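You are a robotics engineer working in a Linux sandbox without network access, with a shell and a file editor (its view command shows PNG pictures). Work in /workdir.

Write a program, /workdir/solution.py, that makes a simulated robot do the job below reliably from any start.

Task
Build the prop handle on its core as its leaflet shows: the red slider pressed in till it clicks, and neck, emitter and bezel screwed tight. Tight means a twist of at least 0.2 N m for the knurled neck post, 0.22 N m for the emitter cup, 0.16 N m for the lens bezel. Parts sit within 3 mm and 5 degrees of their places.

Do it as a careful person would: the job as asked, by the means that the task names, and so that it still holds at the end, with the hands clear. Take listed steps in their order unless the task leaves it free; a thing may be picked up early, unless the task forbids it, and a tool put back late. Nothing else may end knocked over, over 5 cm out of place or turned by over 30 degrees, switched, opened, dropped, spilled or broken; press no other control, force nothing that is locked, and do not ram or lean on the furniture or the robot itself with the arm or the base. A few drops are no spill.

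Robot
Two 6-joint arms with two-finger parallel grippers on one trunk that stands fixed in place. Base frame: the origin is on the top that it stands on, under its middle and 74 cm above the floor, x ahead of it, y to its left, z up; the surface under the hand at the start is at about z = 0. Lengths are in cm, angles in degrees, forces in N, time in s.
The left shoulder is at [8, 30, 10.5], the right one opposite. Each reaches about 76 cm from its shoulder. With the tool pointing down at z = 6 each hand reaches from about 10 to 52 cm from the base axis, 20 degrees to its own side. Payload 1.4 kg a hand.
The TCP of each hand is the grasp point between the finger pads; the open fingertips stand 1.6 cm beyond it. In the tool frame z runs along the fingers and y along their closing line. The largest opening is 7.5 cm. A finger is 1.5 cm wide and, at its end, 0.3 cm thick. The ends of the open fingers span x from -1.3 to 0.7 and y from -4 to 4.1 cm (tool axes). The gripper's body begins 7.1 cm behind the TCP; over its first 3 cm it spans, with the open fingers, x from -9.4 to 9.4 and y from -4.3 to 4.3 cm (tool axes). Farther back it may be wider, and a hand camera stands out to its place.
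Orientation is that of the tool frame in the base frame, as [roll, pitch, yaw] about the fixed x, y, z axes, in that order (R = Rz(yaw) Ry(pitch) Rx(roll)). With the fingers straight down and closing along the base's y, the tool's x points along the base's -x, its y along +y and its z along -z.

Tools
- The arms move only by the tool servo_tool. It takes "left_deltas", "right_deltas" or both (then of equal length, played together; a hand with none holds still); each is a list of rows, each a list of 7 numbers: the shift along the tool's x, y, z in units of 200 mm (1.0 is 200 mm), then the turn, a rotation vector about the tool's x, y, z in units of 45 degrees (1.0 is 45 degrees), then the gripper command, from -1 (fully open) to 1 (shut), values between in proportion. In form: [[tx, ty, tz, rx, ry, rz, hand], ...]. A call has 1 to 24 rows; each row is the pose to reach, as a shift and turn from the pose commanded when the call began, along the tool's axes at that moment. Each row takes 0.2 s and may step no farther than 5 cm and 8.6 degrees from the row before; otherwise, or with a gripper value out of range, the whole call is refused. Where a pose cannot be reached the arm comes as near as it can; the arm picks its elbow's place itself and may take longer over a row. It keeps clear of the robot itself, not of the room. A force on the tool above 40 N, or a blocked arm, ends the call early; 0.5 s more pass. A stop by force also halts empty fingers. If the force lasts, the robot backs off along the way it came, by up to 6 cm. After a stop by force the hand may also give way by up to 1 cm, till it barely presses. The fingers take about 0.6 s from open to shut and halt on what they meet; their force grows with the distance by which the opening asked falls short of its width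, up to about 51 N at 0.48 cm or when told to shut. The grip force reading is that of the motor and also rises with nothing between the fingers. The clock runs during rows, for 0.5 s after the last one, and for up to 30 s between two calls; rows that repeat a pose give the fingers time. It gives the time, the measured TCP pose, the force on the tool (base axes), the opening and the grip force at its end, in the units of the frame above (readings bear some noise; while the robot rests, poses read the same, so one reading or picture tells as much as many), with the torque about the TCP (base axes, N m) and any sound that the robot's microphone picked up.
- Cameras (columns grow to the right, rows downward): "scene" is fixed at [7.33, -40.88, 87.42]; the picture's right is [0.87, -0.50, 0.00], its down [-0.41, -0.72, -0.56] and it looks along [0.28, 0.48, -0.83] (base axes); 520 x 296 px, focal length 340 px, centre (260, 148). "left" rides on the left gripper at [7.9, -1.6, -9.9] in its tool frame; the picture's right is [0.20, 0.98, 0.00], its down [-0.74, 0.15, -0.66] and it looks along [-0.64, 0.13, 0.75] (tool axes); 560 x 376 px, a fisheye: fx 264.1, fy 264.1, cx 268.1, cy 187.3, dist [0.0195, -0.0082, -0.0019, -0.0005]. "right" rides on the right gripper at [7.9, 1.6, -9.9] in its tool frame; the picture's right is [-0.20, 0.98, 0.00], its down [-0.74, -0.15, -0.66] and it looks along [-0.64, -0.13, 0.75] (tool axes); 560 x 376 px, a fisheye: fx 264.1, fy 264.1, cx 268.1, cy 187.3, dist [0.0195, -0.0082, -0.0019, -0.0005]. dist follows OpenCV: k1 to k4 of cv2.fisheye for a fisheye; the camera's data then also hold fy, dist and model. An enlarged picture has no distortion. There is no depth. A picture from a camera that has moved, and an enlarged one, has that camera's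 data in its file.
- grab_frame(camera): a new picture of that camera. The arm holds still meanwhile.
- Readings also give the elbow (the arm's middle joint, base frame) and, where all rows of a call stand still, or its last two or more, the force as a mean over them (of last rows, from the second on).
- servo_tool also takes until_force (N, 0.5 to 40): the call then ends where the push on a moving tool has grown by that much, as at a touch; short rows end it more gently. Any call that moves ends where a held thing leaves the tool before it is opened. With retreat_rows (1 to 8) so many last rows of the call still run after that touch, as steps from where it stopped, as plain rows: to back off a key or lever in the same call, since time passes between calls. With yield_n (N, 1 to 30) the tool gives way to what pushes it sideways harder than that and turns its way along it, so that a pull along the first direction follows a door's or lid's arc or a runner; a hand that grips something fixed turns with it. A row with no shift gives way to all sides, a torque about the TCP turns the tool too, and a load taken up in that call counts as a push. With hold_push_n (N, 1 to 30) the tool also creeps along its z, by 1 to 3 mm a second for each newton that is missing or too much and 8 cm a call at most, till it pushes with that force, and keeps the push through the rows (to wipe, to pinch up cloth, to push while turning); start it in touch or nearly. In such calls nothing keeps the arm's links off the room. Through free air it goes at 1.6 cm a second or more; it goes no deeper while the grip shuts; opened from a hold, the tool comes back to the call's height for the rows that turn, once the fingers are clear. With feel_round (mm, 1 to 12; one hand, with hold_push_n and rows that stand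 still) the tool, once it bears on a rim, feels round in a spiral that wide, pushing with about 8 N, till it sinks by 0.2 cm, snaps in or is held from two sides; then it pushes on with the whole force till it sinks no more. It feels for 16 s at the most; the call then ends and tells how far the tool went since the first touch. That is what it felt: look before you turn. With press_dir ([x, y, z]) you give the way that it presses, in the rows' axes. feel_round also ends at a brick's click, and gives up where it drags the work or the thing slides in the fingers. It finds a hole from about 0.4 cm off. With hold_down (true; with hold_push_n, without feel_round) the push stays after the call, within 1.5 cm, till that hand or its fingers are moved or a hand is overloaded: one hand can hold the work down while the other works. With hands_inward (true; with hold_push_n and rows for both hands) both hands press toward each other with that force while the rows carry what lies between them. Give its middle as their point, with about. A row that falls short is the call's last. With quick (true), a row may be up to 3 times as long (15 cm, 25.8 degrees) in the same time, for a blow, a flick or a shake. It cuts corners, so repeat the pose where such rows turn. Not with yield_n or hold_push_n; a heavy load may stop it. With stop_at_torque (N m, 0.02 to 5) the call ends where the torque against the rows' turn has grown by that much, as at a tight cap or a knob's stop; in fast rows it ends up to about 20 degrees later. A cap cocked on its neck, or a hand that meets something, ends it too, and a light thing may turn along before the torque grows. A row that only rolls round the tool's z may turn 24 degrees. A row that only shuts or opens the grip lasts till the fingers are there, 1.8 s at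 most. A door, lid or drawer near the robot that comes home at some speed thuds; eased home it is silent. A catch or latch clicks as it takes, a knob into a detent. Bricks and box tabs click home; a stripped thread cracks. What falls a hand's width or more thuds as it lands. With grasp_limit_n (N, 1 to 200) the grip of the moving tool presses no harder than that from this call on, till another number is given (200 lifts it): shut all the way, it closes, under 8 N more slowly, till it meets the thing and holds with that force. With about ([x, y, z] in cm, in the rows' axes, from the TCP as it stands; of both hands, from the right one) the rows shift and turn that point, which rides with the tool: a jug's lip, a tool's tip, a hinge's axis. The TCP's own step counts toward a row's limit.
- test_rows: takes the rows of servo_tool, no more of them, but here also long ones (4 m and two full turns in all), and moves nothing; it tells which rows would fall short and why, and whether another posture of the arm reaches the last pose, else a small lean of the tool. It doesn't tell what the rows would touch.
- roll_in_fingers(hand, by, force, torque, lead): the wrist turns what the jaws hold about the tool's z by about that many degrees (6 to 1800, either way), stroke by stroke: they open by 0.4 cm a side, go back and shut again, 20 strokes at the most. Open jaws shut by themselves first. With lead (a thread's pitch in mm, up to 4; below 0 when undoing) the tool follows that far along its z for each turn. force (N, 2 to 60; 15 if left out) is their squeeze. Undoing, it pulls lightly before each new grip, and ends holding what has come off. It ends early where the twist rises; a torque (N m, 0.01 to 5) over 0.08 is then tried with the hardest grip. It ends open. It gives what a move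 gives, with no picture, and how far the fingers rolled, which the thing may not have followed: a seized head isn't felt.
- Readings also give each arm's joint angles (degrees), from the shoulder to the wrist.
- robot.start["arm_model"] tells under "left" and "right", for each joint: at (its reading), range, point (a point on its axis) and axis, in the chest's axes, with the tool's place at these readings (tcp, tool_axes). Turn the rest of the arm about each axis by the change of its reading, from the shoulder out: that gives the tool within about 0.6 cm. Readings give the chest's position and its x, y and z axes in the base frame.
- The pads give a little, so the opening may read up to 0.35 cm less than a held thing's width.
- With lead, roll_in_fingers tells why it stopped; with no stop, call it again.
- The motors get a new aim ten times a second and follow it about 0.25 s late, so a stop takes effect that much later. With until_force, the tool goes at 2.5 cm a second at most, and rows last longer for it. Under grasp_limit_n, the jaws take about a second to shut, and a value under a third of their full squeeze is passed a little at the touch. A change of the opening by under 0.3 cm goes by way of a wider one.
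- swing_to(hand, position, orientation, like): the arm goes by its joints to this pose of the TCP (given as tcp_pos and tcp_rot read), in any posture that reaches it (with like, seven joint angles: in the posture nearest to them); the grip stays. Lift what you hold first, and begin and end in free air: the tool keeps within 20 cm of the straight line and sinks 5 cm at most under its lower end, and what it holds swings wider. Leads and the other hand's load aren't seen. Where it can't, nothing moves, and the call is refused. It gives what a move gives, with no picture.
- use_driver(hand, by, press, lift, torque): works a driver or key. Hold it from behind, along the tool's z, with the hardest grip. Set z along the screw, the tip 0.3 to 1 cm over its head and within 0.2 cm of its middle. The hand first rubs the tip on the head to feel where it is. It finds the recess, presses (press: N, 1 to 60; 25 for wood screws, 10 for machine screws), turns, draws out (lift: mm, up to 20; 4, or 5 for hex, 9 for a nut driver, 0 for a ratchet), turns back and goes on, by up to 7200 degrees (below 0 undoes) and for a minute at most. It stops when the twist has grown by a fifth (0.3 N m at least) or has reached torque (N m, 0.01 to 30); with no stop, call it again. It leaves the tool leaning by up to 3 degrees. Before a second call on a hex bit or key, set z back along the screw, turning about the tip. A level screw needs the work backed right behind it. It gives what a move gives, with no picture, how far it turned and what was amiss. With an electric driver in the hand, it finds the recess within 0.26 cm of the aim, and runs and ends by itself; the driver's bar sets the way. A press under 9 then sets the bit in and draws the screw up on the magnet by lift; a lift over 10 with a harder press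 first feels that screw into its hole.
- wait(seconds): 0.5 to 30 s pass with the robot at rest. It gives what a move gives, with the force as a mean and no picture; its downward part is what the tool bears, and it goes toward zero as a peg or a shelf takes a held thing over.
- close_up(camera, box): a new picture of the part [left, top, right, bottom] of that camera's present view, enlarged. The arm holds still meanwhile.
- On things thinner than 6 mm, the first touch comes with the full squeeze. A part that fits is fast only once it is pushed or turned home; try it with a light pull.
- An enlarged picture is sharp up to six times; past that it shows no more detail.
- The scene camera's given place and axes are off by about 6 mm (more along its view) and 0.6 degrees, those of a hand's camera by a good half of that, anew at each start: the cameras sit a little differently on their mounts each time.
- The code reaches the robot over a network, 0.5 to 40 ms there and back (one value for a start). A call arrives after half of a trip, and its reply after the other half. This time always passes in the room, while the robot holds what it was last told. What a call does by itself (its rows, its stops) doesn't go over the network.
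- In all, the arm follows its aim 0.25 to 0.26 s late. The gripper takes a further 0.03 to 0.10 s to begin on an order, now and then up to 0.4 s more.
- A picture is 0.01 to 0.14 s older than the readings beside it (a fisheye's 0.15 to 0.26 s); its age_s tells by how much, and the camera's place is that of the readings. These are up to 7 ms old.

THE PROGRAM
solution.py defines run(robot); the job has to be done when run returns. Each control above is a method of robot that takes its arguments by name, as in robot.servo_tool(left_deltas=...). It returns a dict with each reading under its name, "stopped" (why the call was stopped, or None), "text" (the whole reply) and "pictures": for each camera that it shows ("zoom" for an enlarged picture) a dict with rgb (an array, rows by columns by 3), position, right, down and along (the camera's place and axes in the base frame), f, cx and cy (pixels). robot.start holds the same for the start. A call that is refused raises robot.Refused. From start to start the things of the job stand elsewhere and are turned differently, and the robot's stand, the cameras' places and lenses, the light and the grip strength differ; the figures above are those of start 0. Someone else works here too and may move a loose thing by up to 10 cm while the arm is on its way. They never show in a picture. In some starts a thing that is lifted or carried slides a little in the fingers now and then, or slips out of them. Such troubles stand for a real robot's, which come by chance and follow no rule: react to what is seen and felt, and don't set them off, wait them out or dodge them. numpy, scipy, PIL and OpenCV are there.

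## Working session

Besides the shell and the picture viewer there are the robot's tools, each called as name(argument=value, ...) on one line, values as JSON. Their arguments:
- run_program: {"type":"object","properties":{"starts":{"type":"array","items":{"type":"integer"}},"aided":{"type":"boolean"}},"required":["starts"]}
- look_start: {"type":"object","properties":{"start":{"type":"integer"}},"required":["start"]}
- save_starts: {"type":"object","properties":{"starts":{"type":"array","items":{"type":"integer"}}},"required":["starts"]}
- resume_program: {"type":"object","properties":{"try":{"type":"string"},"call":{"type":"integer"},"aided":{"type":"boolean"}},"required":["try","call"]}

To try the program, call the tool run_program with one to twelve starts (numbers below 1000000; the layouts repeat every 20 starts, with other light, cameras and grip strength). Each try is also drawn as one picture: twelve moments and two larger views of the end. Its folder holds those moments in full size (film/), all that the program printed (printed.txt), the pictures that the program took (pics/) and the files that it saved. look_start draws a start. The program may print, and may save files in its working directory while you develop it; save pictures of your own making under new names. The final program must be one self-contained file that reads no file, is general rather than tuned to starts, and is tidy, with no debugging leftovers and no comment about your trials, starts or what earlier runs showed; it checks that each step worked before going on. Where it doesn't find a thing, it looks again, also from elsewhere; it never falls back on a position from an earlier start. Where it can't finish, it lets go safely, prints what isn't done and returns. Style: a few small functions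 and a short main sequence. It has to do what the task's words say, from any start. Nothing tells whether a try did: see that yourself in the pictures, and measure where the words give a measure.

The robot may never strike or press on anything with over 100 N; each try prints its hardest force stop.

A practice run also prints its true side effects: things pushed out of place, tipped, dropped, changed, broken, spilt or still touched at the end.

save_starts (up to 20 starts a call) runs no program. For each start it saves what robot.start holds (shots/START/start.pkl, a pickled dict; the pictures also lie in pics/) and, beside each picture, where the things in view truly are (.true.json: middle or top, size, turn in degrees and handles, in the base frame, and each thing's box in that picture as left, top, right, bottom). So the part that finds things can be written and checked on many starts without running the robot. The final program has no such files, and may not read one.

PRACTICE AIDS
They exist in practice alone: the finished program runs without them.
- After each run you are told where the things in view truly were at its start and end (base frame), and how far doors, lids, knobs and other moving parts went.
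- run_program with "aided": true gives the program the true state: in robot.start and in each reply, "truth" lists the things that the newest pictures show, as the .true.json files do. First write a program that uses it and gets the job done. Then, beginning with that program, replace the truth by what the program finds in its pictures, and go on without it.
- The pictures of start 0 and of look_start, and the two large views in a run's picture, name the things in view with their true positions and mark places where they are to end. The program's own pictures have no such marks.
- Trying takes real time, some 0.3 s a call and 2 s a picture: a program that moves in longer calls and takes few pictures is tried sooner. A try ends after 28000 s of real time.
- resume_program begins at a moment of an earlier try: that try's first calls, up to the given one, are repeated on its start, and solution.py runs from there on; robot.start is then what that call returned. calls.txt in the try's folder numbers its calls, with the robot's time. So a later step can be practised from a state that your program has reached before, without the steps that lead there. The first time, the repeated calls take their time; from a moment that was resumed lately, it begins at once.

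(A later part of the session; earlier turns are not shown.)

```bash
cd /workdir; cat src/c_arm.py
```

```text
# ---------------------------------------------------------------- the arms

LIMITS = np.array([[-148, -88, 2, -88, 2, -118], [173, 118, 175, 88, 178, 118]], float)
SHOULDER, UPPER_ARM, FOREARM, WRIST, HAND = (6, 30, 10.5), 26.4, (24.5, 0, 6), 7.39, (4.4, 0, 16.64)
MASSES = np.array([1.5, 1., .45, .4, .7])
OPEN = 7.5


def leaning(heading, lean):
    """The hand's orientation with its fingers leaning away from straight down, toward heading."""
    return rot(2, heading) @ rot(1, 180 - lean)


def forward(q, side):
    """The TCP's pose, and a point and the axis of each joint."""
    turret = rot(2, -side * q[0])
    base = np.array(SHOULDER) * [1, side, 1]
    shoulder = base + turret @ [2, 0, 0]
    elbow = shoulder + turret @ rot(1, q[1]) @ [0, 0, UPPER_ARM]
    knuckle = elbow + turret @ rot(1, q[1] + q[2] - 90) @ FOREARM
    pitched = turret @ rot(1, q[1] + q[2] + q[3] - 90)
    wrist = knuckle + pitched @ [WRIST, 0, 0]
    R = pitched @ rot(2, side * (q[4] - 90)) @ rot(0, -side * q[5]) @ rot(1, 90)
    axes = [-side * UP, turret[:, 1], turret[:, 1], turret[:, 1], side * pitched[:, 2], -side * R[:, 2]]
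    return pose(wrist + R @ HAND, R), np.array([base, shoulder, elbow, knuckle, wrist, wrist]), np.array(axes)


def inverse(T, side):
    """The joint angles for a pose of the TCP; far beyond the limits where the arm is too short."""
    w = T[:3, 3] - T[:3, :3] @ HAND - np.array(SHOULDER) * [1, side, 1]
    azimuth = np.degrees(np.arctan2(w[1], w[0]))
    R = rot(2, -azimuth) @ T[:3, :3]
    pitch = wrapped(np.degrees(np.arctan2(-R[2, 2], R[0, 2])) - 90) + 90
    yaw = np.degrees(np.arcsin(np.clip(R[1, 2], -1, 1)))
    roll = (rot(1, pitch) @ rot(2, yaw)).T @ R[:, 1]
    x, _, z = rot(2, -azimuth) @ w - [2, 0, 0] - rot(1, pitch) @ [WRIST, 0, 0]
    forearm = np.linalg.norm(FOREARM)
    cosine = (x * x + z * z - UPPER_ARM ** 2 - forearm ** 2) / (2 * UPPER_ARM * forearm)
    if abs(cosine) > 1:
        return np.full(6, 999.)
    bend = np.arccos(cosine)
    q2 = np.degrees(np.arctan2(x, z) - np.arctan2(forearm * np.sin(bend), UPPER_ARM + forearm * np.cos(bend)))
    q3 = np.degrees(bend + np.arctan2(FOREARM[2], FOREARM[0]))
    return np.array([-side * azimuth, q2, q3, pitch - q2 - q3 + 90, 90 + side * yaw,
                     -side * np.degrees(np.arctan2(roll[2], roll[1]))])


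def gravity(q, side):
    """The torque of the arm's weight on each joint."""
    T, points, axes = forward(q, side)
    masses = [*(points[1:4] + points[2:5]) / 2, points[4] + 2 * T[:3, 2], apply(T, [-3.5, 0, -9])]
    levers = (np.array(masses)[None] - points[:, None]) * (np.triu(np.ones((6, 5)), -1) * MASSES)[..., None]
    return -.0981 * (np.cross(levers.sum(1), UP) * axes).sum(1)


class Calibration:
    """A Kalman filter on how an arm differs from its readings.

    Its state: each joint's offset, sag under load and play, the camera's seat, and the kit's place from the arm.
    """
    MEAN = np.r_[np.zeros(6), 0, .05, .1, .55, .65, .3, .1, .07, .07, .07, .04, .04, np.zeros(12)]
    SIGMA = np.r_[1.5, 2, 2, 2, 2, 2.5, .001, .03, .04, .15, .3, .1, np.full(6, .04),
                  .35, .35, .35, np.radians([.35, .35, .35]), 1.2, 1.2, .2, np.radians([.2, .5, .01])]
    REST = np.array([.06, .06, .06, .12, .12, .15])

    def __init__(self, side, lens):
        self.side, self.lens, self.x, self.C = side, lens, self.MEAN.copy(), np.diag(self.SIGMA ** 2)

    def error(self, q, play, x):
        return x[:6] + x[6:12] * gravity(q, self.side) - x[12:18] * play

    def stand(self, x):
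        return twist(x[24:], np.array(SHOULDER) * [1, self.side, 1])

    def tool(self, q, play, x=None):
        x = self.x if x is None else x
        return self.stand(x) @ forward(q + self.error(q, play, x), self.side)[0]

    def seat(self, x=None):
        """The camera's displacement on the hand."""
        return twist((self.x if x is None else x)[18:24], self.lens)

    def aim(self, T, play):
        """The joint angles to ask for, so that the TCP truly comes to T."""
        q = inverse(inv(self.stand(self.x)) @ T, self.side)
        return q - self.error(q - self.x[:6], play, self.x)

    def camera_errors(self, q, play):
        """How the camera's twist depends on the state, and the covariance of what the state leaves unexplained."""
        def camera(x):
            return self.tool(q, play, x) @ self.seat(x) @ pose(self.lens)
        here = camera(self.x)
        J = np.array([twist_between(here, camera(self.x + 1e-4 * e)) / 1e-4 for e in np.eye(len(self.x))]).T
        return J, J[:, :6] * self.REST ** 2 @ J[:, :6].T + spread(.04, .08)

    def learn(self, J, rest, fit):
        """Takes in a fit of bodies to a view: the camera is off by the opposite twist."""
        self.x, self.C = fit.update(self.x, self.C, -J, rest)


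@lru_cache(None)
def finger(sign):
    """A finger's shapes, with the tip of its pad at y = 0: a thin wedge and the rib behind it."""
    wedge = [(.66, 0, 1.6), (-.65, 0, 1.6), (.66, .29, 1.6), (-.65, .29, 1.6),
             (.66, .23, -6), (-6.9, .23, -6), (.66, 1.6, -6), (-6.9, .6, -6)]
    rib = [(.66, .04, .6), (-1.3, .04, .6), (.66, .23, -6), (-6.5, .23, -6), (.66, 2.77, -6), (-6.5, 2.3, -6)]
    return [Hull(np.array(corners) * [1, sign, 1]) for corners in (wedge, rib)]


@lru_cache(None)
def hand_spheres(side):
    """Spheres (x, y, z, radius) that cover the shut hand, and how far each moves with the opening."""
    rows = [(x, y, -8, 2.3, 0) for x in (-1.3, -4.4, -7.4) for y in (-2.6, 0, 2.6)] + [(-4.4, 0, z, 3.6, 0) for z in (-12, -16.6)]
    rows += [(7.9, -1.6 * side, -9.9, 1.9, 0)] + [(x, -.2 * x * side, -11.5 + .15 * x, 1.3, 0) for x in (1, 3, 5)]
    for z in (1.6, 1.1, .5, -.2, -1, -2, -3.3, -4.6, -6):
        back = (1.6 - z) / 7.6
        for x in np.linspace(.66, -.65 - 6.25 * back, 3 + int(4 * back)):
            for y in (.23 * back, max(.29 + 1.31 * back, .29 - .414 * z)):
                rows += [(x, sign * y, z, .3 * back, sign / 2) for sign in (-1, 1)]
    return np.array(rows)


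class Arm:
    """One arm. Poses are true ones, in the frame of the kit as the cameras see it."""

    def __init__(self, robot, name):
        self.robot, self.name, self.side = robot, name, 1 if name == 'left' else -1
        self.opening, self.play, self.load, self.watching = OPEN, np.zeros(6), None, None
        self.read(robot.start)
        self.commanded = self.reading
        self.fisheye = View(robot.start['pictures'][name])
        self.mount = inv(self.reading) @ self.fisheye.T
        self.model = Calibration(self.side, self.mount[:3, 3])

    def read(self, reply):
        R = Rotation.from_euler('xyz', reply[self.name + '_tcp_rot'], degrees=True).as_matrix()
        self.reading = pose(reply[self.name + '_tcp_pos'], R)
        self.q, self.gap = inverse(self.reading, self.side), reply[self.name + '_finger_gap']
        self.force, self.moment = np.array(reply[self.name + '_contact_force']), np.array(reply[self.name + '_moment'])

    @property
    def T(self):
        return self.model.tool(self.q, self.play)

    @property
    def target(self):
        return self.model.tool(inverse(self.commanded, self.side), self.play)

    def room(self, T):
        """How many degrees the joint that is nearest to a limit has left at this pose."""
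        q = self.model.aim(T, 0)
        return min((q - LIMITS[0]).min(), (LIMITS[1] - q).min(), q[2] - 25)

    def spheres(self, T, gap, load=None):
        """Spheres that cover upper arm (4), forearm (5) and hand at a pose, and the load: a body at its pose in the hand."""
        hand, joints = hand_spheres(self.side), forward(self.model.aim(T, 0), self.side)[1]
        rows = [np.c_[np.linspace(joints[1], joints[2], 4, endpoint=False), (7.5, 5, 5, 5)],
                np.c_[np.linspace(joints[2], joints[3], 5), np.full(5, 4.5)],
                np.c_[apply(T, hand[:, :3] + np.outer(hand[:, 4], (0, gap, 0))), hand[:, 3]]]
        rows += [[[*apply(T @ load.T, shape.middle), shape.extent]] for shape in (load.shapes[:2] if load else ())]
        return np.concatenate(rows)

    def clearance(self, T, gap, obstacles, load=None, limit=2.):
        """How far the arm keeps from the obstacles and from itself, if that is under limit."""
        upper_arm, spheres = np.split(self.spheres(T, gap, load), [4])
        limit = Spheres(upper_arm).clearance(spheres[5:], limit)
        for obstacle in obstacles:
            limit = obstacle.clearance(spheres, limit)
            if limit < -.5:
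                break
        return limit

    def servo(self, commands, free=True, **options):
        """Plays poses as the motors read them. In free air, the next move makes up for what this one fell short."""
        for first in range(0, len(commands), 24):
            batch = commands[first:first + 24]
            steps = [twist_between(np.eye(4), inv(self.commanded) @ T) for T in batch]
            rows = [[*map(float, x[:3] / 20), *map(float, np.degrees(x[3:]) / 45), 1 - 2 * self.opening / OPEN] for x in steps]
            reply = self.robot.servo_tool(**{self.name + '_deltas': rows}, **options)
            reply['stopped'] = reply['stopped'] or ('out of reach' if 'out of reach' in reply['text'] else None)
            before, guided = self.q, reply['stopped'] or 'hold_push_n' in options
            self.read(reply)
            for change in np.diff([before, *([self.q] if guided else [inverse(T, self.side) for T in batch])], axis=0):
                self.play = np.clip(self.play + change / .7, -1, 1)
            self.commanded = self.reading if guided else batch[-1]
            if reply['stopped']:
                break
        if free:
            self.commanded = twist(.6 * twist_between(self.commanded, self.reading), self.commanded[:3, 3]) @ self.commanded
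        return reply

    def command(self, T):
        return forward(self.model.aim(T, self.play), self.side)[0]

    def follow(self, poses, step=4., turn=7., rest=0, **options):
        """Moves through poses along straight lines, in rows of at most step cm and turn degrees."""
        commands, here = [], self.target
        for T in poses:
            x = twist_between(here, T)
            n = int(np.ceil(max(np.linalg.norm(x[:3]) / step, np.degrees(np.linalg.norm(x[3:])) / turn, 1e-3)))
            commands += [self.command(twist(x * k / n, here[:3, 3]) @ here) for k in range(1, n + 1)]
            here = T
        return self.servo(commands + commands[-1:] * rest, **options)

    def settle(self, T, tolerance=.06):
        """Goes to a pose nearby, till the readings agree with it."""
        for _ in range(4):
            self.follow([T], step=1.5, rest=1)
            if np.linalg.norm(self.T[:3, 3] - T[:3, 3]) < tolerance:
                break

    def grip(self, opening, **options):
        self.opening = float(np.clip(opening, 0, OPEN))
        return self.servo([self.commanded], free=False, **options)

    def rest(self):
        """Stands still for so long that a picture shows the present pose."""
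        self.servo([self.commanded] * 2, free=False)

    def fingers(self, T=None, gap=None):
        T, gap = self.T if T is None else T, self.gap if gap is None else gap
        return [Body('finger', finger(sign), T @ pose((0, sign * gap / 2, 0))) for sign in (-1, 1)]

    def look(self, point=None, radius=0.):
        """A view from the hand's camera: the whole of it, or enlarged to radius cm round a point."""
        seated = self.T @ self.model.seat()
        if point is None:
            return View(self.robot.grab_frame(camera=self.name)['pictures'][self.name], seated @ self.mount)
        self.fisheye.T = seated @ self.mount
        half = np.clip(self.fisheye.f * np.arctan2(radius, np.linalg.norm(point - self.fisheye.eye)), 36, 180)
        middle = np.clip(self.fisheye.project(point), half, self.fisheye.size - half)
        box = [int(v) for v in (*(middle - half), *(middle + half))]
        return View(self.robot.close_up(camera=self.name, box=box)['pictures']['zoom'], seated @ self.mount)

    def register(self, view, bodies, blockers=(), enough=.4, doubt=.03):
        """Fits a view to bodies whose places are known within doubt, and learns from it. Gives the fit if it is good."""
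        J, rest = self.model.camera_errors(self.q, self.play)
        rest = rest + spread(doubt, doubt)
        fit = Fit([view], bodies, view.eye, J @ self.model.C @ J.T + rest, blockers)
        if fit.score < enough:
            return None
        self.model.learn(J, rest, fit)
        view.T = inv(fit.motion) @ view.T
        return fit

    def find_fingers(self):
        """Learns the camera's seat from where it sees the open fingers."""
        view = self.look(apply(self.T, [0, 0, 0]), 5.5)
        view.T = inv(self.T) @ view.T
        J, rest = np.eye(len(self.model.x))[18:24], spread(.02, .3)
        fit = Fit([view], self.fingers(np.eye(4)), view.eye, J @ self.model.C @ J.T)
        if fit.score > .3:
            self.model.learn(J, rest, fit)
        return fit.score > .3
```

```bash
cd /workdir; cat src/d_kit.py src/e_plan.py
```

```text
# ---------------------------------------------------------------- the kit

def ring(radius, height, chamfer=.08, hole=.46):
    return Lathe((hole, 0), (radius - chamfer, 0), (radius, chamfer), (radius, height - chamfer),
                 (radius - chamfer, height), (hole, height), (hole, 0))


def fin(radius):
    return Lathe((.46, 0), (.85, 0), (.85, .2), (radius - .06, .2), (radius, .26), (radius, .74), (radius - .06, .8),
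                 (.85, .8), (.85, 1), (.46, 1), (.46, 0))


def post(top):
    """The profile of a post with a threaded end."""
    return (.395, top - 1.42), (.365, top - 1.4), (.365, top - .2), (.3, top), (0, top)


def wire(corners, height, radius):
    """Straight pieces of round wire that lie level, from corner to corner."""
    pieces = []
    for a, b in zip(np.array(corners), np.array(corners[1:])):
        side = np.r_[unit(b - a)[::-1] * [-1, 1], 0]
        section = [radius * (side * np.cos(t) + UP * np.sin(t)) for t in np.linspace(0, 2 * np.pi, 12, endpoint=False)]
        pieces.append(Hull([np.r_[end, height] + s for end in (a, b) for s in section]))
    return pieces


SHAPES = {
    'belt ring': [ring(1.75, .5), *wire([(-.71, -1.4), (-.83, -3), (-.47, -3.34), (.47, -3.34), (.83, -3), (.71, -1.4)], .25, .17)],
    'collar': [ring(1.98, 1, .09)],
    'leather ring': [ring(1.735, 1.6, .12)],
    'brass spacer': [ring(1.8, .5)],
    'housing': [ring(1.75, 4.2), block((-3.12, -1.42), (-1.04, 1.04), (1.45, 4.18)),
                block((-2.83, -2.08), (-.75, .75), (4.17, 4.19), hollow=True)],
    'slider': [block((-.35, .35), (-.7, .7), (0, 2)), block((-.29, .29), (-.69, .69), (2, 3.57))],
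    'copper ring': [ring(1.75, .7, .15)],
    'neck': [Lathe((0, 0), (1.28, 0), (1.34, .06), (1.34, 1.74), (1.28, 1.8), (.395, 1.8), *post(5.8))],
    'small fin': [fin(1.5)],
    'medium fin': [fin(1.9)],
    'large fin': [fin(2.3)],
    'cup': [Lathe((0, 0), (1.24, 0), (1.3, .06), (1.3, .6), (2.1, 1.2), (2.1, 2.42), (2.02, 2.5), (1.66, 2.5), (1.66, 3.2),
                  (1.42, 3.2), (1.42, 1.8), (0, 1.8))],
    'lamp': [Lathe((0, 0), (1.25, 0), (1.345, .1), (1.345, 2.2), (1.25, 2.3), (.95, 2.3), (.95, 1.4), (0, 1.4))],
    'lens': [Lathe((0, 0), (.8, 0), (.88, .1), (.88, .6), (1.335, .6), (1.335, 1.35), (1.02, 1.35), (1.02, 1.6), (.75, 1.85),
                   (.4, 2), (0, 2.05))],
    'bezel': [Lathe((1.75, 0), (2.07, 0), (2.14, .08), (2.14, 2.62), (2.07, 2.7), (1.1, 2.7), (1.1, 2.3), (1.75, 2.3), (1.75, 0))],
    'core': [Lathe((0, 3.6), (.395, 3.6), *post(19.05))],
    'holder': [Lathe((0, 1.2), (4, 1.2), (4, 2.9), (3.8, 3.1), (0, 3.1))],
    'peg': [Lathe((0, 1.2), (.88, 1.2), (.88, 2), (.37, 2), (.37, 3.3), (0, 3.3))],
    'slider rest': [block((-1.16, 1.16), (-1.55, 1.55), (1.2, 2.35))],
    'lens rest': [block((-1.6, 1.6), (-1.6, 1.6), (1.2, 2))],
    'board': [block((-12.8, 38), (-43, 43), (0, 1.2))],
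    'leaflet': [Hull([(x, y, z) for x, z in ((19.1, 1.2), (37, 30.5), (38, 1.2)) for y in (-21.5, 21.5)])],
    'table and walls': [block((-99, 99), (-99, 99), (-9, 0)), block((39, 60), (-99, 99), (0, 99)),
                        block((-99, 99), (-80, -57), (0, 99))],
    'trunk': [Lathe((0, 0), (6.3, 0), (6.3, 8), (4, 11), (4, 70), (0, 70))],
}
# Where the parts wait, on the kit's board.
PEGS = [('belt ring', 0, 11), ('collar', 7.8, 26), ('leather ring', -7.8, 18.5), ('leather ring', 7.8, 11),
        ('leather ring', 0, 18.5), ('leather ring', 7.8, 18.5), ('brass spacer', 0, 33.5), ('brass spacer', -7.8, 26),
        ('brass spacer', -7.8, 11), ('housing', 0, 26), ('copper ring', -7.8, -26.6), ('small fin', -7.8, -11),
        ('medium fin', 7.8, -26.6), ('large fin', 0, -11), ('neck', 0, -18.8), ('cup', 7.8, -18.8)]
# How high above its foot a part is gripped, and its width there.
GRIPS = {'belt ring': (.25, 3.35), 'collar': (.5, 3.8), 'leather ring': (.9, 3.3), 'brass spacer': (.25, 3.4),
         'housing': (3.8, 3.35), 'slider': (3.1, 1.4), 'copper ring': (.45, 3.3), 'neck': (1.4, 2.65),
         'small fin': (.55, 3), 'medium fin': (.55, 3.8), 'large fin': (.55, 4.6), 'cup': (2, 4.2), 'lamp': (1.8, 2.7),
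         'lens': (1.35, 2.67), 'bezel': (1.9, 4.25)}
CLOCKED = ('belt ring', 'housing', 'slider')
BOARD = 1.2


def body(name, p):
    return Body(name, SHAPES[name], pose(p))


class Kit:
    """What is known of the things: the parts that wait, the stack on the core, and what stands fixed."""

    def __init__(self, middle):
        def at(name, x=0., y=0., z=0.):
            return body(name, np.r_[middle, 0] + (x, y, z))
        self.parts = [at(name, x, y, 2) for name, x, y in PEGS] + [at('slider', 7.8, -11, BOARD)]
        self.holder, self.board, self.stack = at('holder', -.8, .07), at('board'), [at('core', -.8, .07)]
        self.fittings = [self.holder, at('slider rest', 7.8, -11), at('lens rest', 0, -26.6)] + [at('peg', x, y) for _, x, y in PEGS]
        self.room = [self.board, at('leaflet'), at('table and walls'), body('trunk', (0, 0, 0))]

    def landmarks(self):
        return self.parts + self.stack + [self.holder]

    def obstacles(self, but=None):
        return [thing for thing in self.room + self.stack + self.parts + self.fittings if thing is not but]


def find_kit(robot):
    """Fits the kit to the scene camera's picture, starting from one place in front of the robot after another."""
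    for y in (0, 15, -15, 0):
        view, guess = View(robot.grab_frame(camera='scene')['pictures']['scene']), np.array([33., y, 0])
        fit = Fit([view], Kit(guess[:2]).landmarks(), guess, spread([5, 9, .3], [.4, .4, .6]), guesses=5)
        if fit.score > .45:
            return Kit((guess + fit.x[:3])[:2])
    raise Trouble('the kit is not to be seen')


# ---------------------------------------------------------------- planning moves

PAD = 1.1  # a part is gripped so far beyond the TCP


def gripping(height, heading, lean):
    """The hand's pose in the frame of a part that it grips at this height."""
    return pose(height * UP, leaning(heading, lean)) @ pose((0, 0, -PAD))


def width_of(name, grasp):
    """How wide a part is between the fingers."""
    return .58 if name == 'slider' and abs(grasp[0, 1]) > .7 else GRIPS[name][1]


def bearing(arm, p):
    """The heading from the arm's shoulder to a point."""
    return np.degrees(np.arctan2(p[1] - SHOULDER[1] * arm.side, p[0] - SHOULDER[0]))


def heading_of(T):
    return np.degrees(np.arctan2(-T[0, 1], T[1, 1]))


def fits(arm, poses, gap, obstacles, margin=.15, room=4):
    return all(arm.room(T) > room for T in poses) and all(arm.clearance(T, gap, obstacles, limit=margin) >= margin for T in poses)


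def hands_at(arm, corners, spacing=1.5):
    """The hand's poses on the way through some sets of joint angles."""
    poses = []
    for a, b in zip(corners, corners[1:]):
        n = int(np.abs(b - a) @ [.8, .8, .7, .4, .3, .15] / spacing / 1.3) + 1
        poses += [arm.model.tool(q, 0) for q in np.linspace(a, b, n + 1)[1:]]
    return poses


def route(arm, goal, obstacles, load=None):
    """A way by the joints to a pose that keeps clear of the obstacles: the shortest of some random ones."""
    ends, gap, random = (arm.target, goal), max(arm.gap, arm.opening), np.random.default_rng(0)
    first, last = (arm.model.aim(T, 0) for T in ends)
    spare = [arm.clearance(T, gap, obstacles, load) - .1 for T in ends]

    def clear(T):
        need = min(1.5, *(s + .25 * np.linalg.norm((T - end)[:3, 3]) for s, end in zip(spare, ends)))
        return arm.clearance(T, gap, obstacles, load, need) >= need

    def detour(size):
        shares = np.sort(random.uniform(0, 1, random.integers(1, 3)))
        offset = size * (random.normal(size=6) * [1, .7, .7, 1, 1, .5] + [0, -1, -.3, .5, 0, 0])
        return [first, *(np.clip(first + s * (last - first) + offset, *(LIMITS + [[6], [-6]])) for s in shares), last]

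    ways = [[first, last]] + [detour(size) for size in np.linspace(3, 28, 400)]
    for way in sorted(ways, key=lambda way: np.linalg.norm(np.diff(way, axis=0) * [1, 1, 1, .5, .4, .2], axis=1).sum()):
        poses = hands_at(arm, way)
        if all(clear(T) for start in (2, 0, 1, 3) for T in poses[start::4]):
            return hands_at(arm, way, 3.)
    raise Trouble(f'the {arm.name} arm finds no free way')
```

```bash
cd /workdir; cat src/f_job.py; cat exp/e4.py; cat exp/e6.py; cat tools/dbg.py; cat tools/build.sh tools/resume.sh
```

```text
# ---------------------------------------------------------------- the work

class Workshop:
    """The two arms at the kit."""

    def __init__(self, robot):
        self.robot, self.kit = robot, find_kit(robot)
        self.arms = [Arm(robot, 'left'), Arm(robot, 'right')]

    def other(self, arm):
        return self.arms[arm is self.arms[0]]

    def around(self, arm, but=None):
        """All that an arm has to keep clear of."""
        other = self.other(arm)
        return self.kit.obstacles(but) + [Spheres(other.spheres(other.T, other.gap) + [0, 0, 0, 1.5])]

    def hands(self):
        return [finger for arm in self.arms for finger in arm.fingers()]

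    def travel(self, arm, goal, rest=3):
        reply = arm.follow(route(arm, goal, self.around(arm), arm.load), rest=rest)
        if reply['stopped']:
            raise Trouble(f'the {arm.name} arm was stopped on its way')

    def park(self, arm):
        self.travel(arm, pose((26, 32 * arm.side, 17), leaning(0, 30)), rest=0)

    def calibrate(self, arm):
        """Looks at the kit from several sides, to learn how the arm differs from its readings."""
        self.travel(arm, pose((30, 28 * arm.side, 15), leaning(0, 30)))
        arm.find_fingers()
        good = 0
        for x, y, z, heading, lean in [(4, 22, 12, 0, 0), (2, 19, 11, -45, 15), (-5, 24, 10, 10, 35), (-5, 26, 17, -20, 20),
                                       (0, 15, 21, -45, 40), (-2, 25, 11, -60, 35), (-8, 16, 14, 0, 25), (4, 30, 14, -40, 25)]:
            T = pose(self.kit.board.p + (x, y * arm.side, z), leaning(heading * arm.side, lean))
            if good < 6 and fits(arm, [T], OPEN, self.around(arm), 1.):
                self.travel(arm, T)
                good += arm.register(arm.look(), self.kit.landmarks(), self.hands()) is not None
        self.park(arm)
        if good < 3:
            raise Trouble(f'the {arm.name} camera does not find the kit')

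    # ------------------------------------------------------------ picking

    def deliveries(self, arm, name, grasp, seat, entry):
        """The seat's poses, turned about its axis, to which an arm can bring a part that it holds with this grasp."""
        natural = bearing(arm, seat[:3, 3]) - heading_of(seat @ grasp)
        for turn in (0,) if name in CLOCKED else natural + np.array([0, 15, -15, 30, -30, 45, -45, 60, -60]):
            turned = seat @ pose(R=rot(2, turn))
            way = [raised(turned, dz) @ grasp for dz in (entry + 3, entry, max(entry - 1, 0))]
            if fits(arm, way, width_of(name, grasp) + .6, self.kit.obstacles(), .05):
                yield turned

    def grasps(self, part):
        """Arms and grasps for a part, the handiest first."""
        options = []
        for arm in self.arms:
            for heading in range(-180, 180, 90 if part.name == 'slider' else 9):
                for lean in (40, 45, 35, 30, 25):
                    grasp = gripping(GRIPS[part.name][0], heading, lean)
                    cost = abs(wrapped(heading_of(part.T @ grasp) - bearing(arm, part.p))) + 3 * abs(lean - 40)
                    options.append((cost - 3 * arm.side * part.p[1] + 25 * (heading % 36 != 18) + 15 * (heading % 2), arm, grasp))
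        return [option[1:] for option in sorted(options, key=lambda option: option[0])]

    def choose(self, part, seat, entry):
        """An arm, a grasp and an opening with which it can take a part and bring it to its seat."""
        corners = [shape.corners for shape in part.shapes[1:] if isinstance(part.shapes[0], Lathe)]
        lugs = [Body('lug', [Hull(np.concatenate(corners))], part.T)] if corners else []
        for arm, grasp in self.grasps(part):
            G, width = part.T @ grasp, width_of(part.name, grasp)
            if (fits(arm, [G, raised(G, 2), raised(G, 5)], width + 1.6, self.kit.obstacles(part), .1) and fits(arm, [G], width, lugs, .05)
                    and fits(arm, [G], width + 1.6, lugs, .35) and any(True for _ in self.deliveries(arm, part.name, grasp, seat, entry))):
                return arm, grasp, width + 1.6
        raise Trouble(f'no grasp fits the {part.name}')

    def sighted(self, arm, part, doubt=.25):
        """The part where the hand's camera sees it now, or None."""
        middle, others = apply(part.T, part.height / 2 * UP), [b for b in self.kit.landmarks() if b is not part]
        view = arm.look(middle, 4.5)
        fit = Fit([view], [part], middle, spread([doubt, doubt, .08], [.7, .7, 2]), self.hands() + others + self.kit.fittings[:2])
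        return part.at(fit.motion @ part.T) if fit.score > .35 else None

    def pick(self, arm, part, grasp, opening):
        arm.opening = opening
        self.travel(arm, raised(part.T @ grasp, 4))
        arm.register(arm.look(), self.kit.landmarks(), self.hands())
        seen = self.sighted(arm, part)
        if seen is None:
            raise Trouble(f'the {part.name} is not where it was')
        G = pose(seen.p, part.T[:3, :3]) @ grasp
        arm.follow([raised(G, 1.2)], step=1.5, rest=1)
        if arm.follow([G], step=.4, until_force=8)['stopped']:
            arm.follow([raised(G, 4)])
            raise Trouble(f'the fingers met something at the {part.name}')
        arm.settle(G, .12)
        arm.grip(0, grasp_limit_n=200)
        self.kit.parts.remove(part)
        arm.load = part.at(inv(arm.T) @ pose(seen.p, part.T[:3, :3]))
        arm.load.T[1, 3] -= apply(arm.load.T, GRIPS[part.name][0] * UP)[1]
        arm.follow([raised(arm.T, 1.8)], step=.6, free=False)
        arm.follow([raised(arm.target, 4)], step=2)
        self.check_grip(arm)

    def check_grip(self, arm):
        if abs(arm.gap - width_of(arm.load.name, inv(arm.load.T))) > .4:
            raise Trouble(f'the {arm.load.name} is not in the fingers')

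    # ------------------------------------------------------------ placing

    def watch(self, arm, point, work):
        """Brings an arm to where its camera sees a point from the side of another hand's poses (work)."""
        worker = self.other(arm)
        others = self.kit.obstacles() + [Spheres(worker.spheres(T, OPEN) + [0, 0, 0, 2.5]) for T in work]
        best = heading_of(work[0]) - 85 * arm.side
        if arm.watching is not None and abs(arm.watching[0] - best) < 25 and np.linalg.norm(arm.watching[1] - point) < 3:
            if fits(arm, [arm.T], OPEN, others, .5):
                return
        for heading in sorted(range(-120, 121, 10), key=lambda h: abs(h - best) + .3 * abs(h - bearing(arm, point))):
            for distance, lean in ((13, 55), (11, 65), (17, 55), (9, 55)):
                T = pose(point + rot(2, heading) @ (-distance, 0, 2.5), leaning(heading, lean))
                if fits(arm, [T], OPEN, others, 1.):
                    arm.opening = OPEN
                    self.travel(arm, T)
                    arm.watching = heading, point
                    return
        raise Trouble(f'the {arm.name} arm finds no place to watch from')

    def measure(self, arm, point, doubt):
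        """Sees from both hands how the held part lies to the stack, and corrects its pose in the hand."""
        held, axes, blockers = arm.load.at(arm.T @ arm.load.T), np.kron(np.eye(2), arm.T[:3, :3]), self.hands()
        x, C = np.zeros(6), axes @ spread(np.array([1, .4, 1]) * doubt, np.array([3, 10, 3]) * doubt) @ axes.T
        C[5, 5] += np.radians(10 * doubt) ** 2
        origin, seen = apply(arm.T, PAD * UP), 0
        for eye in (arm, self.other(arm)):
            view, moved = eye.look(point, 3.4), held.at(twist(x, origin) @ held.T)
            anchor = eye.register(view, self.kit.stack, blockers + [moved], enough=.3, doubt=.1)
            noise, sight = spread(.02, .5), unit(point - view.eye)
            noise[:3, :3] += .25 ** 2 * np.outer(sight, sight)
            fit = Fit([view], [moved], origin, C + noise, blockers + self.kit.stack)
            if anchor and fit.score > .3:
                x, C = fit.update(x, C, np.eye(6), noise)
                seen += 1
        arm.load = held.at(inv(arm.T) @ twist(x, origin) @ held.T)
        return seen

    def align(self, arm, goal):
        """Holds the part at a goal just over the stack, as both cameras see it."""
        for attempt in range(5):
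            arm.settle(goal @ inv(arm.load.T))
            arm.rest()
            self.check_grip(arm)
            before = arm.T @ arm.load.T
            seen = self.measure(arm, goal[:3, 3] + .3 * UP, .3 if attempt == 0 else .15)
            change = twist_between(before, arm.T @ arm.load.T)
            if seen == 2 and np.linalg.norm(change[:3]) < .15 and np.degrees(np.linalg.norm(change[3:])) < 2:
                return

    def lower(self, arm, seat, heights):
        """Lowers the held part over its seat, step by step. Gives whether it went down freely."""
        for dz in heights:
            if arm.follow([raised(seat, dz) @ inv(arm.load.T)], step=.2, until_force=5)['stopped']:
                return False
        return True

    def height(self, arm, seat):
        return (arm.T @ arm.load.T)[2, 3] - seat[2, 3]

    def feel(self, arm, radius, push=8):
        down = (inv(arm.commanded) @ arm.command(raised(arm.target, -1)))[:3, 3]
        return arm.servo([arm.commanded] * 2, hold_push_n=push, feel_round=radius, press_dir=[float(v) for v in unit(down)])

    def enter(self, arm, seat, entry):
        """Leads the held part over the top of the stack, which it meets entry cm above its seat."""
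        depth = min(.8, entry)
        for attempt in range(4):
            self.align(arm, raised(seat, entry + .5))
            arm.settle(raised(seat, entry + .3) @ inv(arm.load.T))
            if self.lower(arm, seat, [entry - depth]) or self.height(arm, seat) < entry - .4:
                return
            arm.follow([raised(arm.T, 1)], step=.5, rest=1)
        raise Trouble(f'the {arm.load.name} does not go on')

    def bring(self, name, seat, entry):
        """Takes a part and leads it on to the stack. Gives the arm that holds it and the seat as it is turned."""
        part = next(part for part in self.kit.parts if part.name == name)
        arm, grasp, opening = self.choose(part, seat, entry)
        seat = next(self.deliveries(arm, name, grasp, seat, entry))
        work = [raised(seat, entry + dz) @ grasp for dz in (0, 4)] + [raised(part.T @ grasp, dz) for dz in (0, 5)]
        if self.other(arm).load is None and arm.watching is not None:
            self.park(arm)
            arm.watching = None
        self.watch(self.other(arm), seat[:3, 3] + entry * UP, work)
        self.pick(arm, part, grasp, opening)
        self.travel(arm, raised(seat, entry + 3) @ inv(arm.load.T), rest=0)
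        self.enter(arm, seat, entry)
        return arm, seat

    def let_go(self, arm, seat):
        """Opens the fingers, draws the hand back, and takes the part for mounted at its seat."""
        part, arm.load = arm.load.at(seat), None
        arm.grip(arm.gap + 1.2)
        self.kit.stack.append(part)
        here = arm.T
        away = [pose(rot(2, heading_of(here)) @ (-4.5, 0, dz)) @ here for dz in (2.5, 1, 4, 0)]
        arm.follow([max(away, key=lambda T: min(arm.clearance(T, arm.gap, self.around(arm), limit=1.), arm.room(T) / 4))], step=1.5, rest=3)
        return part

    def check_seat(self, arm, part):
        """Makes sure that a part sits on the stack as it should."""
        middle = apply(part.T, part.height / 2 * UP)
        for eye in (arm, self.other(arm)):
            view = eye.look(middle, 4.5)
            eye.register(view, self.kit.stack[:-1], self.hands() + [part], enough=.3, doubt=.1)
            fit = Fit([view], [part], middle, spread([.06, .06, .15], [.5, .5, 3]), self.hands() + self.kit.stack[:-1])
            if fit.score > .35 and abs(fit.x[2]) < .22:
                return fit
        raise Trouble(f'the {part.name} does not sit on the stack')

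    def slip_on(self, name, seat, top):
        """Mounts a part that only has to be lowered, over the top of the stack, as far as the hand can go."""
        entry = top - seat[2, 3]
        arm, seat = self.bring(name, seat, entry)
        lowest = self.height(arm, seat)
        while lowest > .05 and fits(arm, [raised(seat, max(lowest - .2, .05)) @ inv(arm.load.T)], arm.gap + .3, self.around(arm), .1):
            lowest = max(lowest - .2, .05)
        arm.follow([raised(seat, lowest) @ inv(arm.load.T)], step=.5, until_force=10, free=False)
        self.check_seat(arm, self.let_go(arm, seat))


def run(robot):
    robot=Spy(robot); w=Workshop(robot)
    for a in w.arms: w.calibrate(a)
    z=3.62; core=w.kit.stack[0]
    try:
        for i,name in enumerate(['belt ring','collar']+['leather ring','brass spacer']*3+['leather ring','housing']):
            TAG[0]=name; dump(w,i); w.slip_on(name,raised(core.T,z),19.05); z+=w.kit.stack[-1].height
        dump(w,10)
    except Trouble as e: say('TROUBLE',e)
def run(robot):
    robot=Spy(robot); w=undump(robot,CK); core=w.kit.stack[0]; z=3.58+sum(b.height for b in w.kit.stack[1:]); name='brass spacer'
    enter=w.enter; w.enter=lambda *a:None
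    entry=19.05-z; arm,seat=w.bring(name,raised(core.T,z),entry); eye=w.other(arm); point=core.p+19.3*UP
    h=eye.watching[0]
    for dz,lean in ((-5,65),(9,48),(-7,62)):
        w.travel(eye,pose(point+rot(2,h)@(-13,0,dz),leaning(h,lean))); w.align(arm,raised(seat,entry+.5))
    dump(w,'hover')
    for dx,dy in ((.25,0),(0,.25),(-.25,0),(0,-.25),(.12,.1),(-.12,-.1),(.35,.2)):
        s=pose((dx,dy,0))@seat
        arm.settle(raised(s,entry+.3)@inv(arm.load.T))
        ok=w.lower(arm,s,[entry-.8])
        if not ok:
            t=robot.last['time']; r=w.feel(arm,4); say(dx,dy,round(r['time']-t,1),(arm.T@arm.load.T)[:3,3]-raised(seat,entry)[:3,3],r['stopped'],[l for l in r['text'].split('\n') if not l.startswith(('left_','right_','time','chest'))])
        else: say(dx,dy,'went in',(arm.T@arm.load.T)[:3,3]-raised(seat,entry)[:3,3])
        arm.follow([raised(seat,entry+.8)@inv(arm.load.T)],step=.5,rest=1); w.align(arm,raised(seat,entry+.5))

# ======== development hooks
import pickle, time, os
np.set_printoptions(precision=2,suppress=True,linewidth=200)
LOG=[]; NFIT=[0]; TAG=['']; NCALL=[0]
def draw(view,bodies,blockers=(),col=(255,0,255),im=None,scale=1):
    if im is None: im=cv2.resize(view.rgb,None,fx=scale,fy=scale,interpolation=cv2.INTER_CUBIC)
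    for u in outline(view,bodies,blockers,5/scale)[1]: cv2.circle(im,tuple(np.round(((u+.5)*scale-.5)*16).astype(int)),10,col,-1,shift=4)
    return im
def slim(v):
    w=copy.copy(v); w.rgb=cv2.imencode('.png',v.rgb)[1]; w.tones=w.gradients=None; return w.__dict__
def bslim(bs): return [(b.name,b.T.copy()) for b in bs]
_init=Fit.__init__
def _fit(self,views,bodies,origin,C,blockers=(),*a,**k):
    t=time.process_time(); _init(self,views,bodies,origin,C,blockers,*a,**k)
    if OFFLINE: return
    os.makedirs('fits',exist_ok=True); n=NFIT[0]; NFIT[0]+=1
    ims=[draw(v,self.moved(self.x),blockers) for v in views]; h=max(i.shape[0] for i in ims)
    im=np.hstack([np.pad(i if i.shape[0]==296 else i[::-1,::-1],((0,h-i.shape[0]),(0,0),(0,0))) for i in ims])[...,::-1].copy()
    name=bodies[0].name if len(bodies)==1 else f'{len(bodies)} bodies'
    cv2.putText(im,f'{n} c{NCALL[0]} {TAG[0]} {name} s={self.score:.2f}',(3,14),0,.5,(0,255,255),1); cv2.imwrite(f'fits/{n:03d}.jpg',im)
    pickle.dump(dict(views=[slim(v) for v in views],bodies=bslim(bodies),origin=origin,C=C,blockers=bslim(blockers),x=self.x,score=self.score),open(f'fits/{n:03d}.pkl','wb'))
    TRACE(f'fit {n} {name} s={self.score:.2f} x={self.x[:3]} {np.degrees(self.x[3:])} cpu {time.process_time()-t:.1f}')
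Fit.__init__=_fit
OFFLINE=False
def TRACE(*a):
    with open('trace.txt','a') as f: print(f'[{NCALL[0]}]',*a,file=f)
def say(*a): print(*a); TRACE(*a)
class Spy:
    def __init__(s,robot): s.robot=robot; s.start=robot.start; s.Refused=robot.Refused; s.last=robot.start; s.truth={}
    def __getattr__(s,k):
        f=getattr(s.robot,k)
        def g(**kw):
            NCALL[0]+=1; r=f(**kw)
            if r.get('truth'): s.truth=r['truth']
            if 'time' in r and 'left_tcp_pos' in r:
                s.last=r; n='left' if 'left_deltas' in kw or kw.get('hand')=='left' else 'right'
                extra=[l for l in r['text'].split('\n') if not l.startswith(('left_','right_','time','chest')) and 'joints allow' not in l]
                TRACE(k,n[0],len(kw.get(n+'_deltas',())),{a:b for a,b in kw.items() if 'deltas' not in a} or '','t',r['time'],'p',r[n+'_tcp_pos'],'F',r[n+'_contact_force'],'M',r[n+'_moment'],'gap',r[n+'_finger_gap'],r[n+'_finger_force'],'|',r['stopped'] or '',' '.join(extra)[:400])
            return r
        return g
def save(): pickle.dump(LOG,open('log.pkl','wb'))
import base64,zlib
def truth(robot,name,near):
    ts=robot.truth; ts=ts['things'] if isinstance(ts,dict) and 'things' in ts else ts
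    ts=[t for t in ts if name.split()[0] in t['name']]
    if ts: t=min(ts,key=lambda t:np.linalg.norm(np.array(t['centre'])-near)); return (t['centre'],t['yaw'],t['tilt'])
def wrap(cls,name,after=None,before=None):
    f=getattr(cls,name)
    def g(self,*a,**k):
        b=before(self,*a,**k) if before else None
        t=time.process_time(); r=f(self,*a,**k)
        if after: after(self,r,b,time.process_time()-t,*a,**k)
        return r
    setattr(cls,name,g)
def _meas(w,r,b,dt,arm,point,doubt):
    P=arm.T@arm.load.T; x=twist_between(b,P); tr=truth(w.robot,arm.load.name,point)
    TRACE('MEASURE',arm.load.name,'seen',r,'change',x[:3],np.degrees(x[3:]),'at',P[:3,3]-w.kit.stack[0].p,'tilt',round(angle(P[:3,2],UP),1),tr or '')
wrap(Workshop,'measure',_meas,lambda w,arm,*a:arm.T@arm.load.T)
wrap(Workshop,'choose',lambda w,r,b,dt,part,*a:TRACE('CHOOSE',part.name,r[0].name,'heading',round(heading_of(part.T@r[1])),'lean',round(180-angle(r[1][:3,2],UP)),'cpu',round(dt,1)))
wrap(Workshop,'travel',lambda w,r,b,dt,arm,goal,**k:TRACE('TRAVEL',arm.name,goal[:3,3],round(heading_of(goal)),'cpu',round(dt,1)))
wrap(Workshop,'lower',lambda w,r,b,dt,arm,seat,hs:TRACE('LOWER',arm.load.name,r,(arm.T@arm.load.T)[:3,3]-seat[:3,3],hs))
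wrap(Workshop,'check_seat',lambda w,r,b,dt,arm,part:TRACE('SEAT',part.name,r.x[:3],np.degrees(r.x[3:]),round(r.score,2),truth(w.robot,part.name,part.p) or ''))
def dump(w,extra=None):
    B=lambda bs:[(b.name,b.T) for b in bs]
    d=dict(K=w.kit.board.p[:2],parts=B(w.kit.parts),stack=B(w.kit.stack),n=NCALL[0],extra=extra,kit={k:v for k,v in w.kit.__dict__.items() if k not in('parts','stack','holder','board','fittings','room')},arms=[])
    for a in w.arms:
        e={k:v for k,v in a.__dict__.items() if k not in('robot','fisheye','model','load')}
        e['fish']={k:v for k,v in a.fisheye.__dict__.items() if k not in('rgb','tones','gradients')}; e['model']=a.model.__dict__; e['load']=a.load and (a.load.name,a.load.T); d['arms'].append(e)
    os.makedirs('ck',exist_ok=True); pickle.dump(d,open(f'ck/{NCALL[0]:04d}_{extra}.pkl','wb'))
def undump(robot,d):
    w=Workshop.__new__(Workshop); w.robot=robot; w.kit=Kit(d['K']); B=lambda l:[Body(n,SHAPES[n],T) for n,T in l]
    w.kit.parts,w.kit.stack=B(d['parts']),B(d['stack']); w.kit.__dict__.update(d['kit']); NCALL[0]=d['n']; w.arms=[]
    for e in d['arms']:
        a=Arm.__new__(Arm); a.__dict__.update(e); a.robot=robot; a.fisheye=View.__new__(View); a.fisheye.__dict__.update(e['fish'])
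        a.model=Calibration.__new__(Calibration); a.model.__dict__.update(e['model']); a.load=e['load'] and B([e['load']])[0]; w.arms.append(a)
    return w
#!/bin/bash
# usage: build.sh [experiment.py]
cd /workdir; cat src/*.py tools/dbg.py > tools/lib.py; cat tools/lib.py $1 > solution.py; python3 -m py_compile solution.py
#!/bin/bash
# usage: resume.sh experiment.py RUN TAG : embeds that checkpoint as CK
cd /workdir; f=$(ls runs/$2/ck/*_$3.pkl | tail -1)
python3 - "$f" > /tmp/ck.py <<'P'
import sys,base64,zlib
print("CK=pickle.loads(zlib.decompress(base64.b64decode(%r)))"%base64.b64encode(zlib.compress(open(sys.argv[1],'rb').read())).decode())
P
cat /tmp/ck.py $1 > /tmp/x.py; tools/build.sh /tmp/x.py; echo $f
```

resume_program(try="019_start13", call=119, aided=true)

```text
start 13: the program ran to its end; ended at 478 s after 165 calls; force stops 0; side effects: prop spacer0 is still touched; picture: runs/020_start13/film.png
truly, at the start (base frame, cm): belt ring middle [34.3, 24.1, 2.3], turned -90.0 degrees; ribbed collar middle [42.1, 40.0, 2.5], turned -90.0 degrees; leather grip ring middle [26.5, 32.5, 2.8], turned -90.0 degrees; brass spacer middle [34.3, 47.5, 2.3], turned -90.0 degrees; leather grip ring middle [42.1, 25.0, 2.8], turned -90.0 degrees; brass spacer middle [26.5, 40.0, 2.3], turned -90.0 degrees; leather grip ring middle [34.3, 32.5, 2.8], turned -90.0 degrees; brass spacer middle [26.5, 25.0, 2.3], turned -90.0 degrees; leather grip ring middle [42.1, 32.5, 2.8], turned -90.0 degrees; switch housing middle [33.6, 40.0, 4.1], turned -90.0 degrees; copper ring middle [26.5, -12.6, 2.4], turned -90.0 degrees; small cooling fin middle [26.5, 3.0, 2.5], turned -90.0 degrees; medium cooling fin middle [42.1, -12.6, 2.5], turned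 -90.0 degrees; large cooling fin middle [34.3, 3.0, 2.5], turned -90.0 degrees; lamp module middle [47.4, -7.1, 2.4], turned 19.0 degrees; green lens middle [17.7, 9.6, 1.0], turned 84.0 degrees
truly, at the end (base frame, cm): belt ring middle [33.5, 13.1, 3.9], turned -89.0 degrees; ribbed collar middle [33.5, 13.9, 4.6], turned -140.0 degrees; leather grip ring middle [33.6, 14.0, 5.9], turned -176.0 degrees; brass spacer middle [33.6, 14.0, 19.8], turned -139.0 degrees; leather grip ring middle [42.1, 25.0, 2.8], turned -90.0 degrees; brass spacer middle [26.5, 40.0, 2.3], turned -90.0 degrees; leather grip ring middle [34.3, 32.5, 2.8], turned -90.0 degrees; brass spacer middle [26.5, 25.0, 2.3], turned -90.0 degrees; leather grip ring middle [42.1, 32.5, 2.8], turned -90.0 degrees; switch housing middle [33.6, 40.0, 4.1], turned -90.0 degrees; small cooling fin middle [26.5, 3.0, 2.5], turned -90.0 degrees; medium cooling fin middle [42.1, -12.6, 2.5], turned -90.0 degrees; large cooling fin middle [34.3, 3.0, 2.5], turned -90.0 degrees; lamp module middle [47.4, -7.1, 2.4], turned 19.0 degrees; green lens middle [17.7, 9.6, 1.0], turned 84.0 degrees; switch slider middle [42.1, 3.0, 3.0], turned -90.0 degrees
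0.25 0 17.4 [ 0.88 -0.35 -0.03] None ["left joints allow a turn about the tool's z of: [120.0, -130.0]", 'the left tool went since the first touch: [0.03, 0.01, -0.01]']
0 0.25 17.3 [ 0.74 -0.19  0.01] None ["left joints allow a turn about the tool's z of: [120.0, -130.0]", 'the left tool went since the first touch: [0.05, 0.0, -0.02]']
-0.25 0 17.3 [ 0.76 -0.72  0.08] None ["left joints allow a turn about the tool's z of: [120.0, -120.0]", 'the left tool went since the first touch: [0.01, -0.07, 0.0]']
0 -0.25 17.3 [ 0.99 -0.97  0.04] None ["left joints allow a turn about the tool's z of: [120.0, -120.0]", 'the left tool went since the first touch: [-0.05, 0.03, 0.01]']
0.12 0.1 17.4 [ 1.29 -0.62  0.1 ] None ["left joints allow a turn about the tool's z of: [120.0, -130.0]", 'the left tool went since the first touch: [0.07, -0.02, 0.02]']
-0.12 -0.1 17.3 [ 0.53 -0.6   0.01] None ["left joints allow a turn about the tool's z of: [120.0, -120.0]", 'the left tool went since the first touch: [0.04, -0.04, -0.02]']
0.35 0.2 17.4 [ 1.4  -0.41  0.04] None ["left joints allow a turn about the tool's z of: [120.0, -130.0]", 'the left tool went since the first touch: [0.03, 0.01, 0.02]']
```

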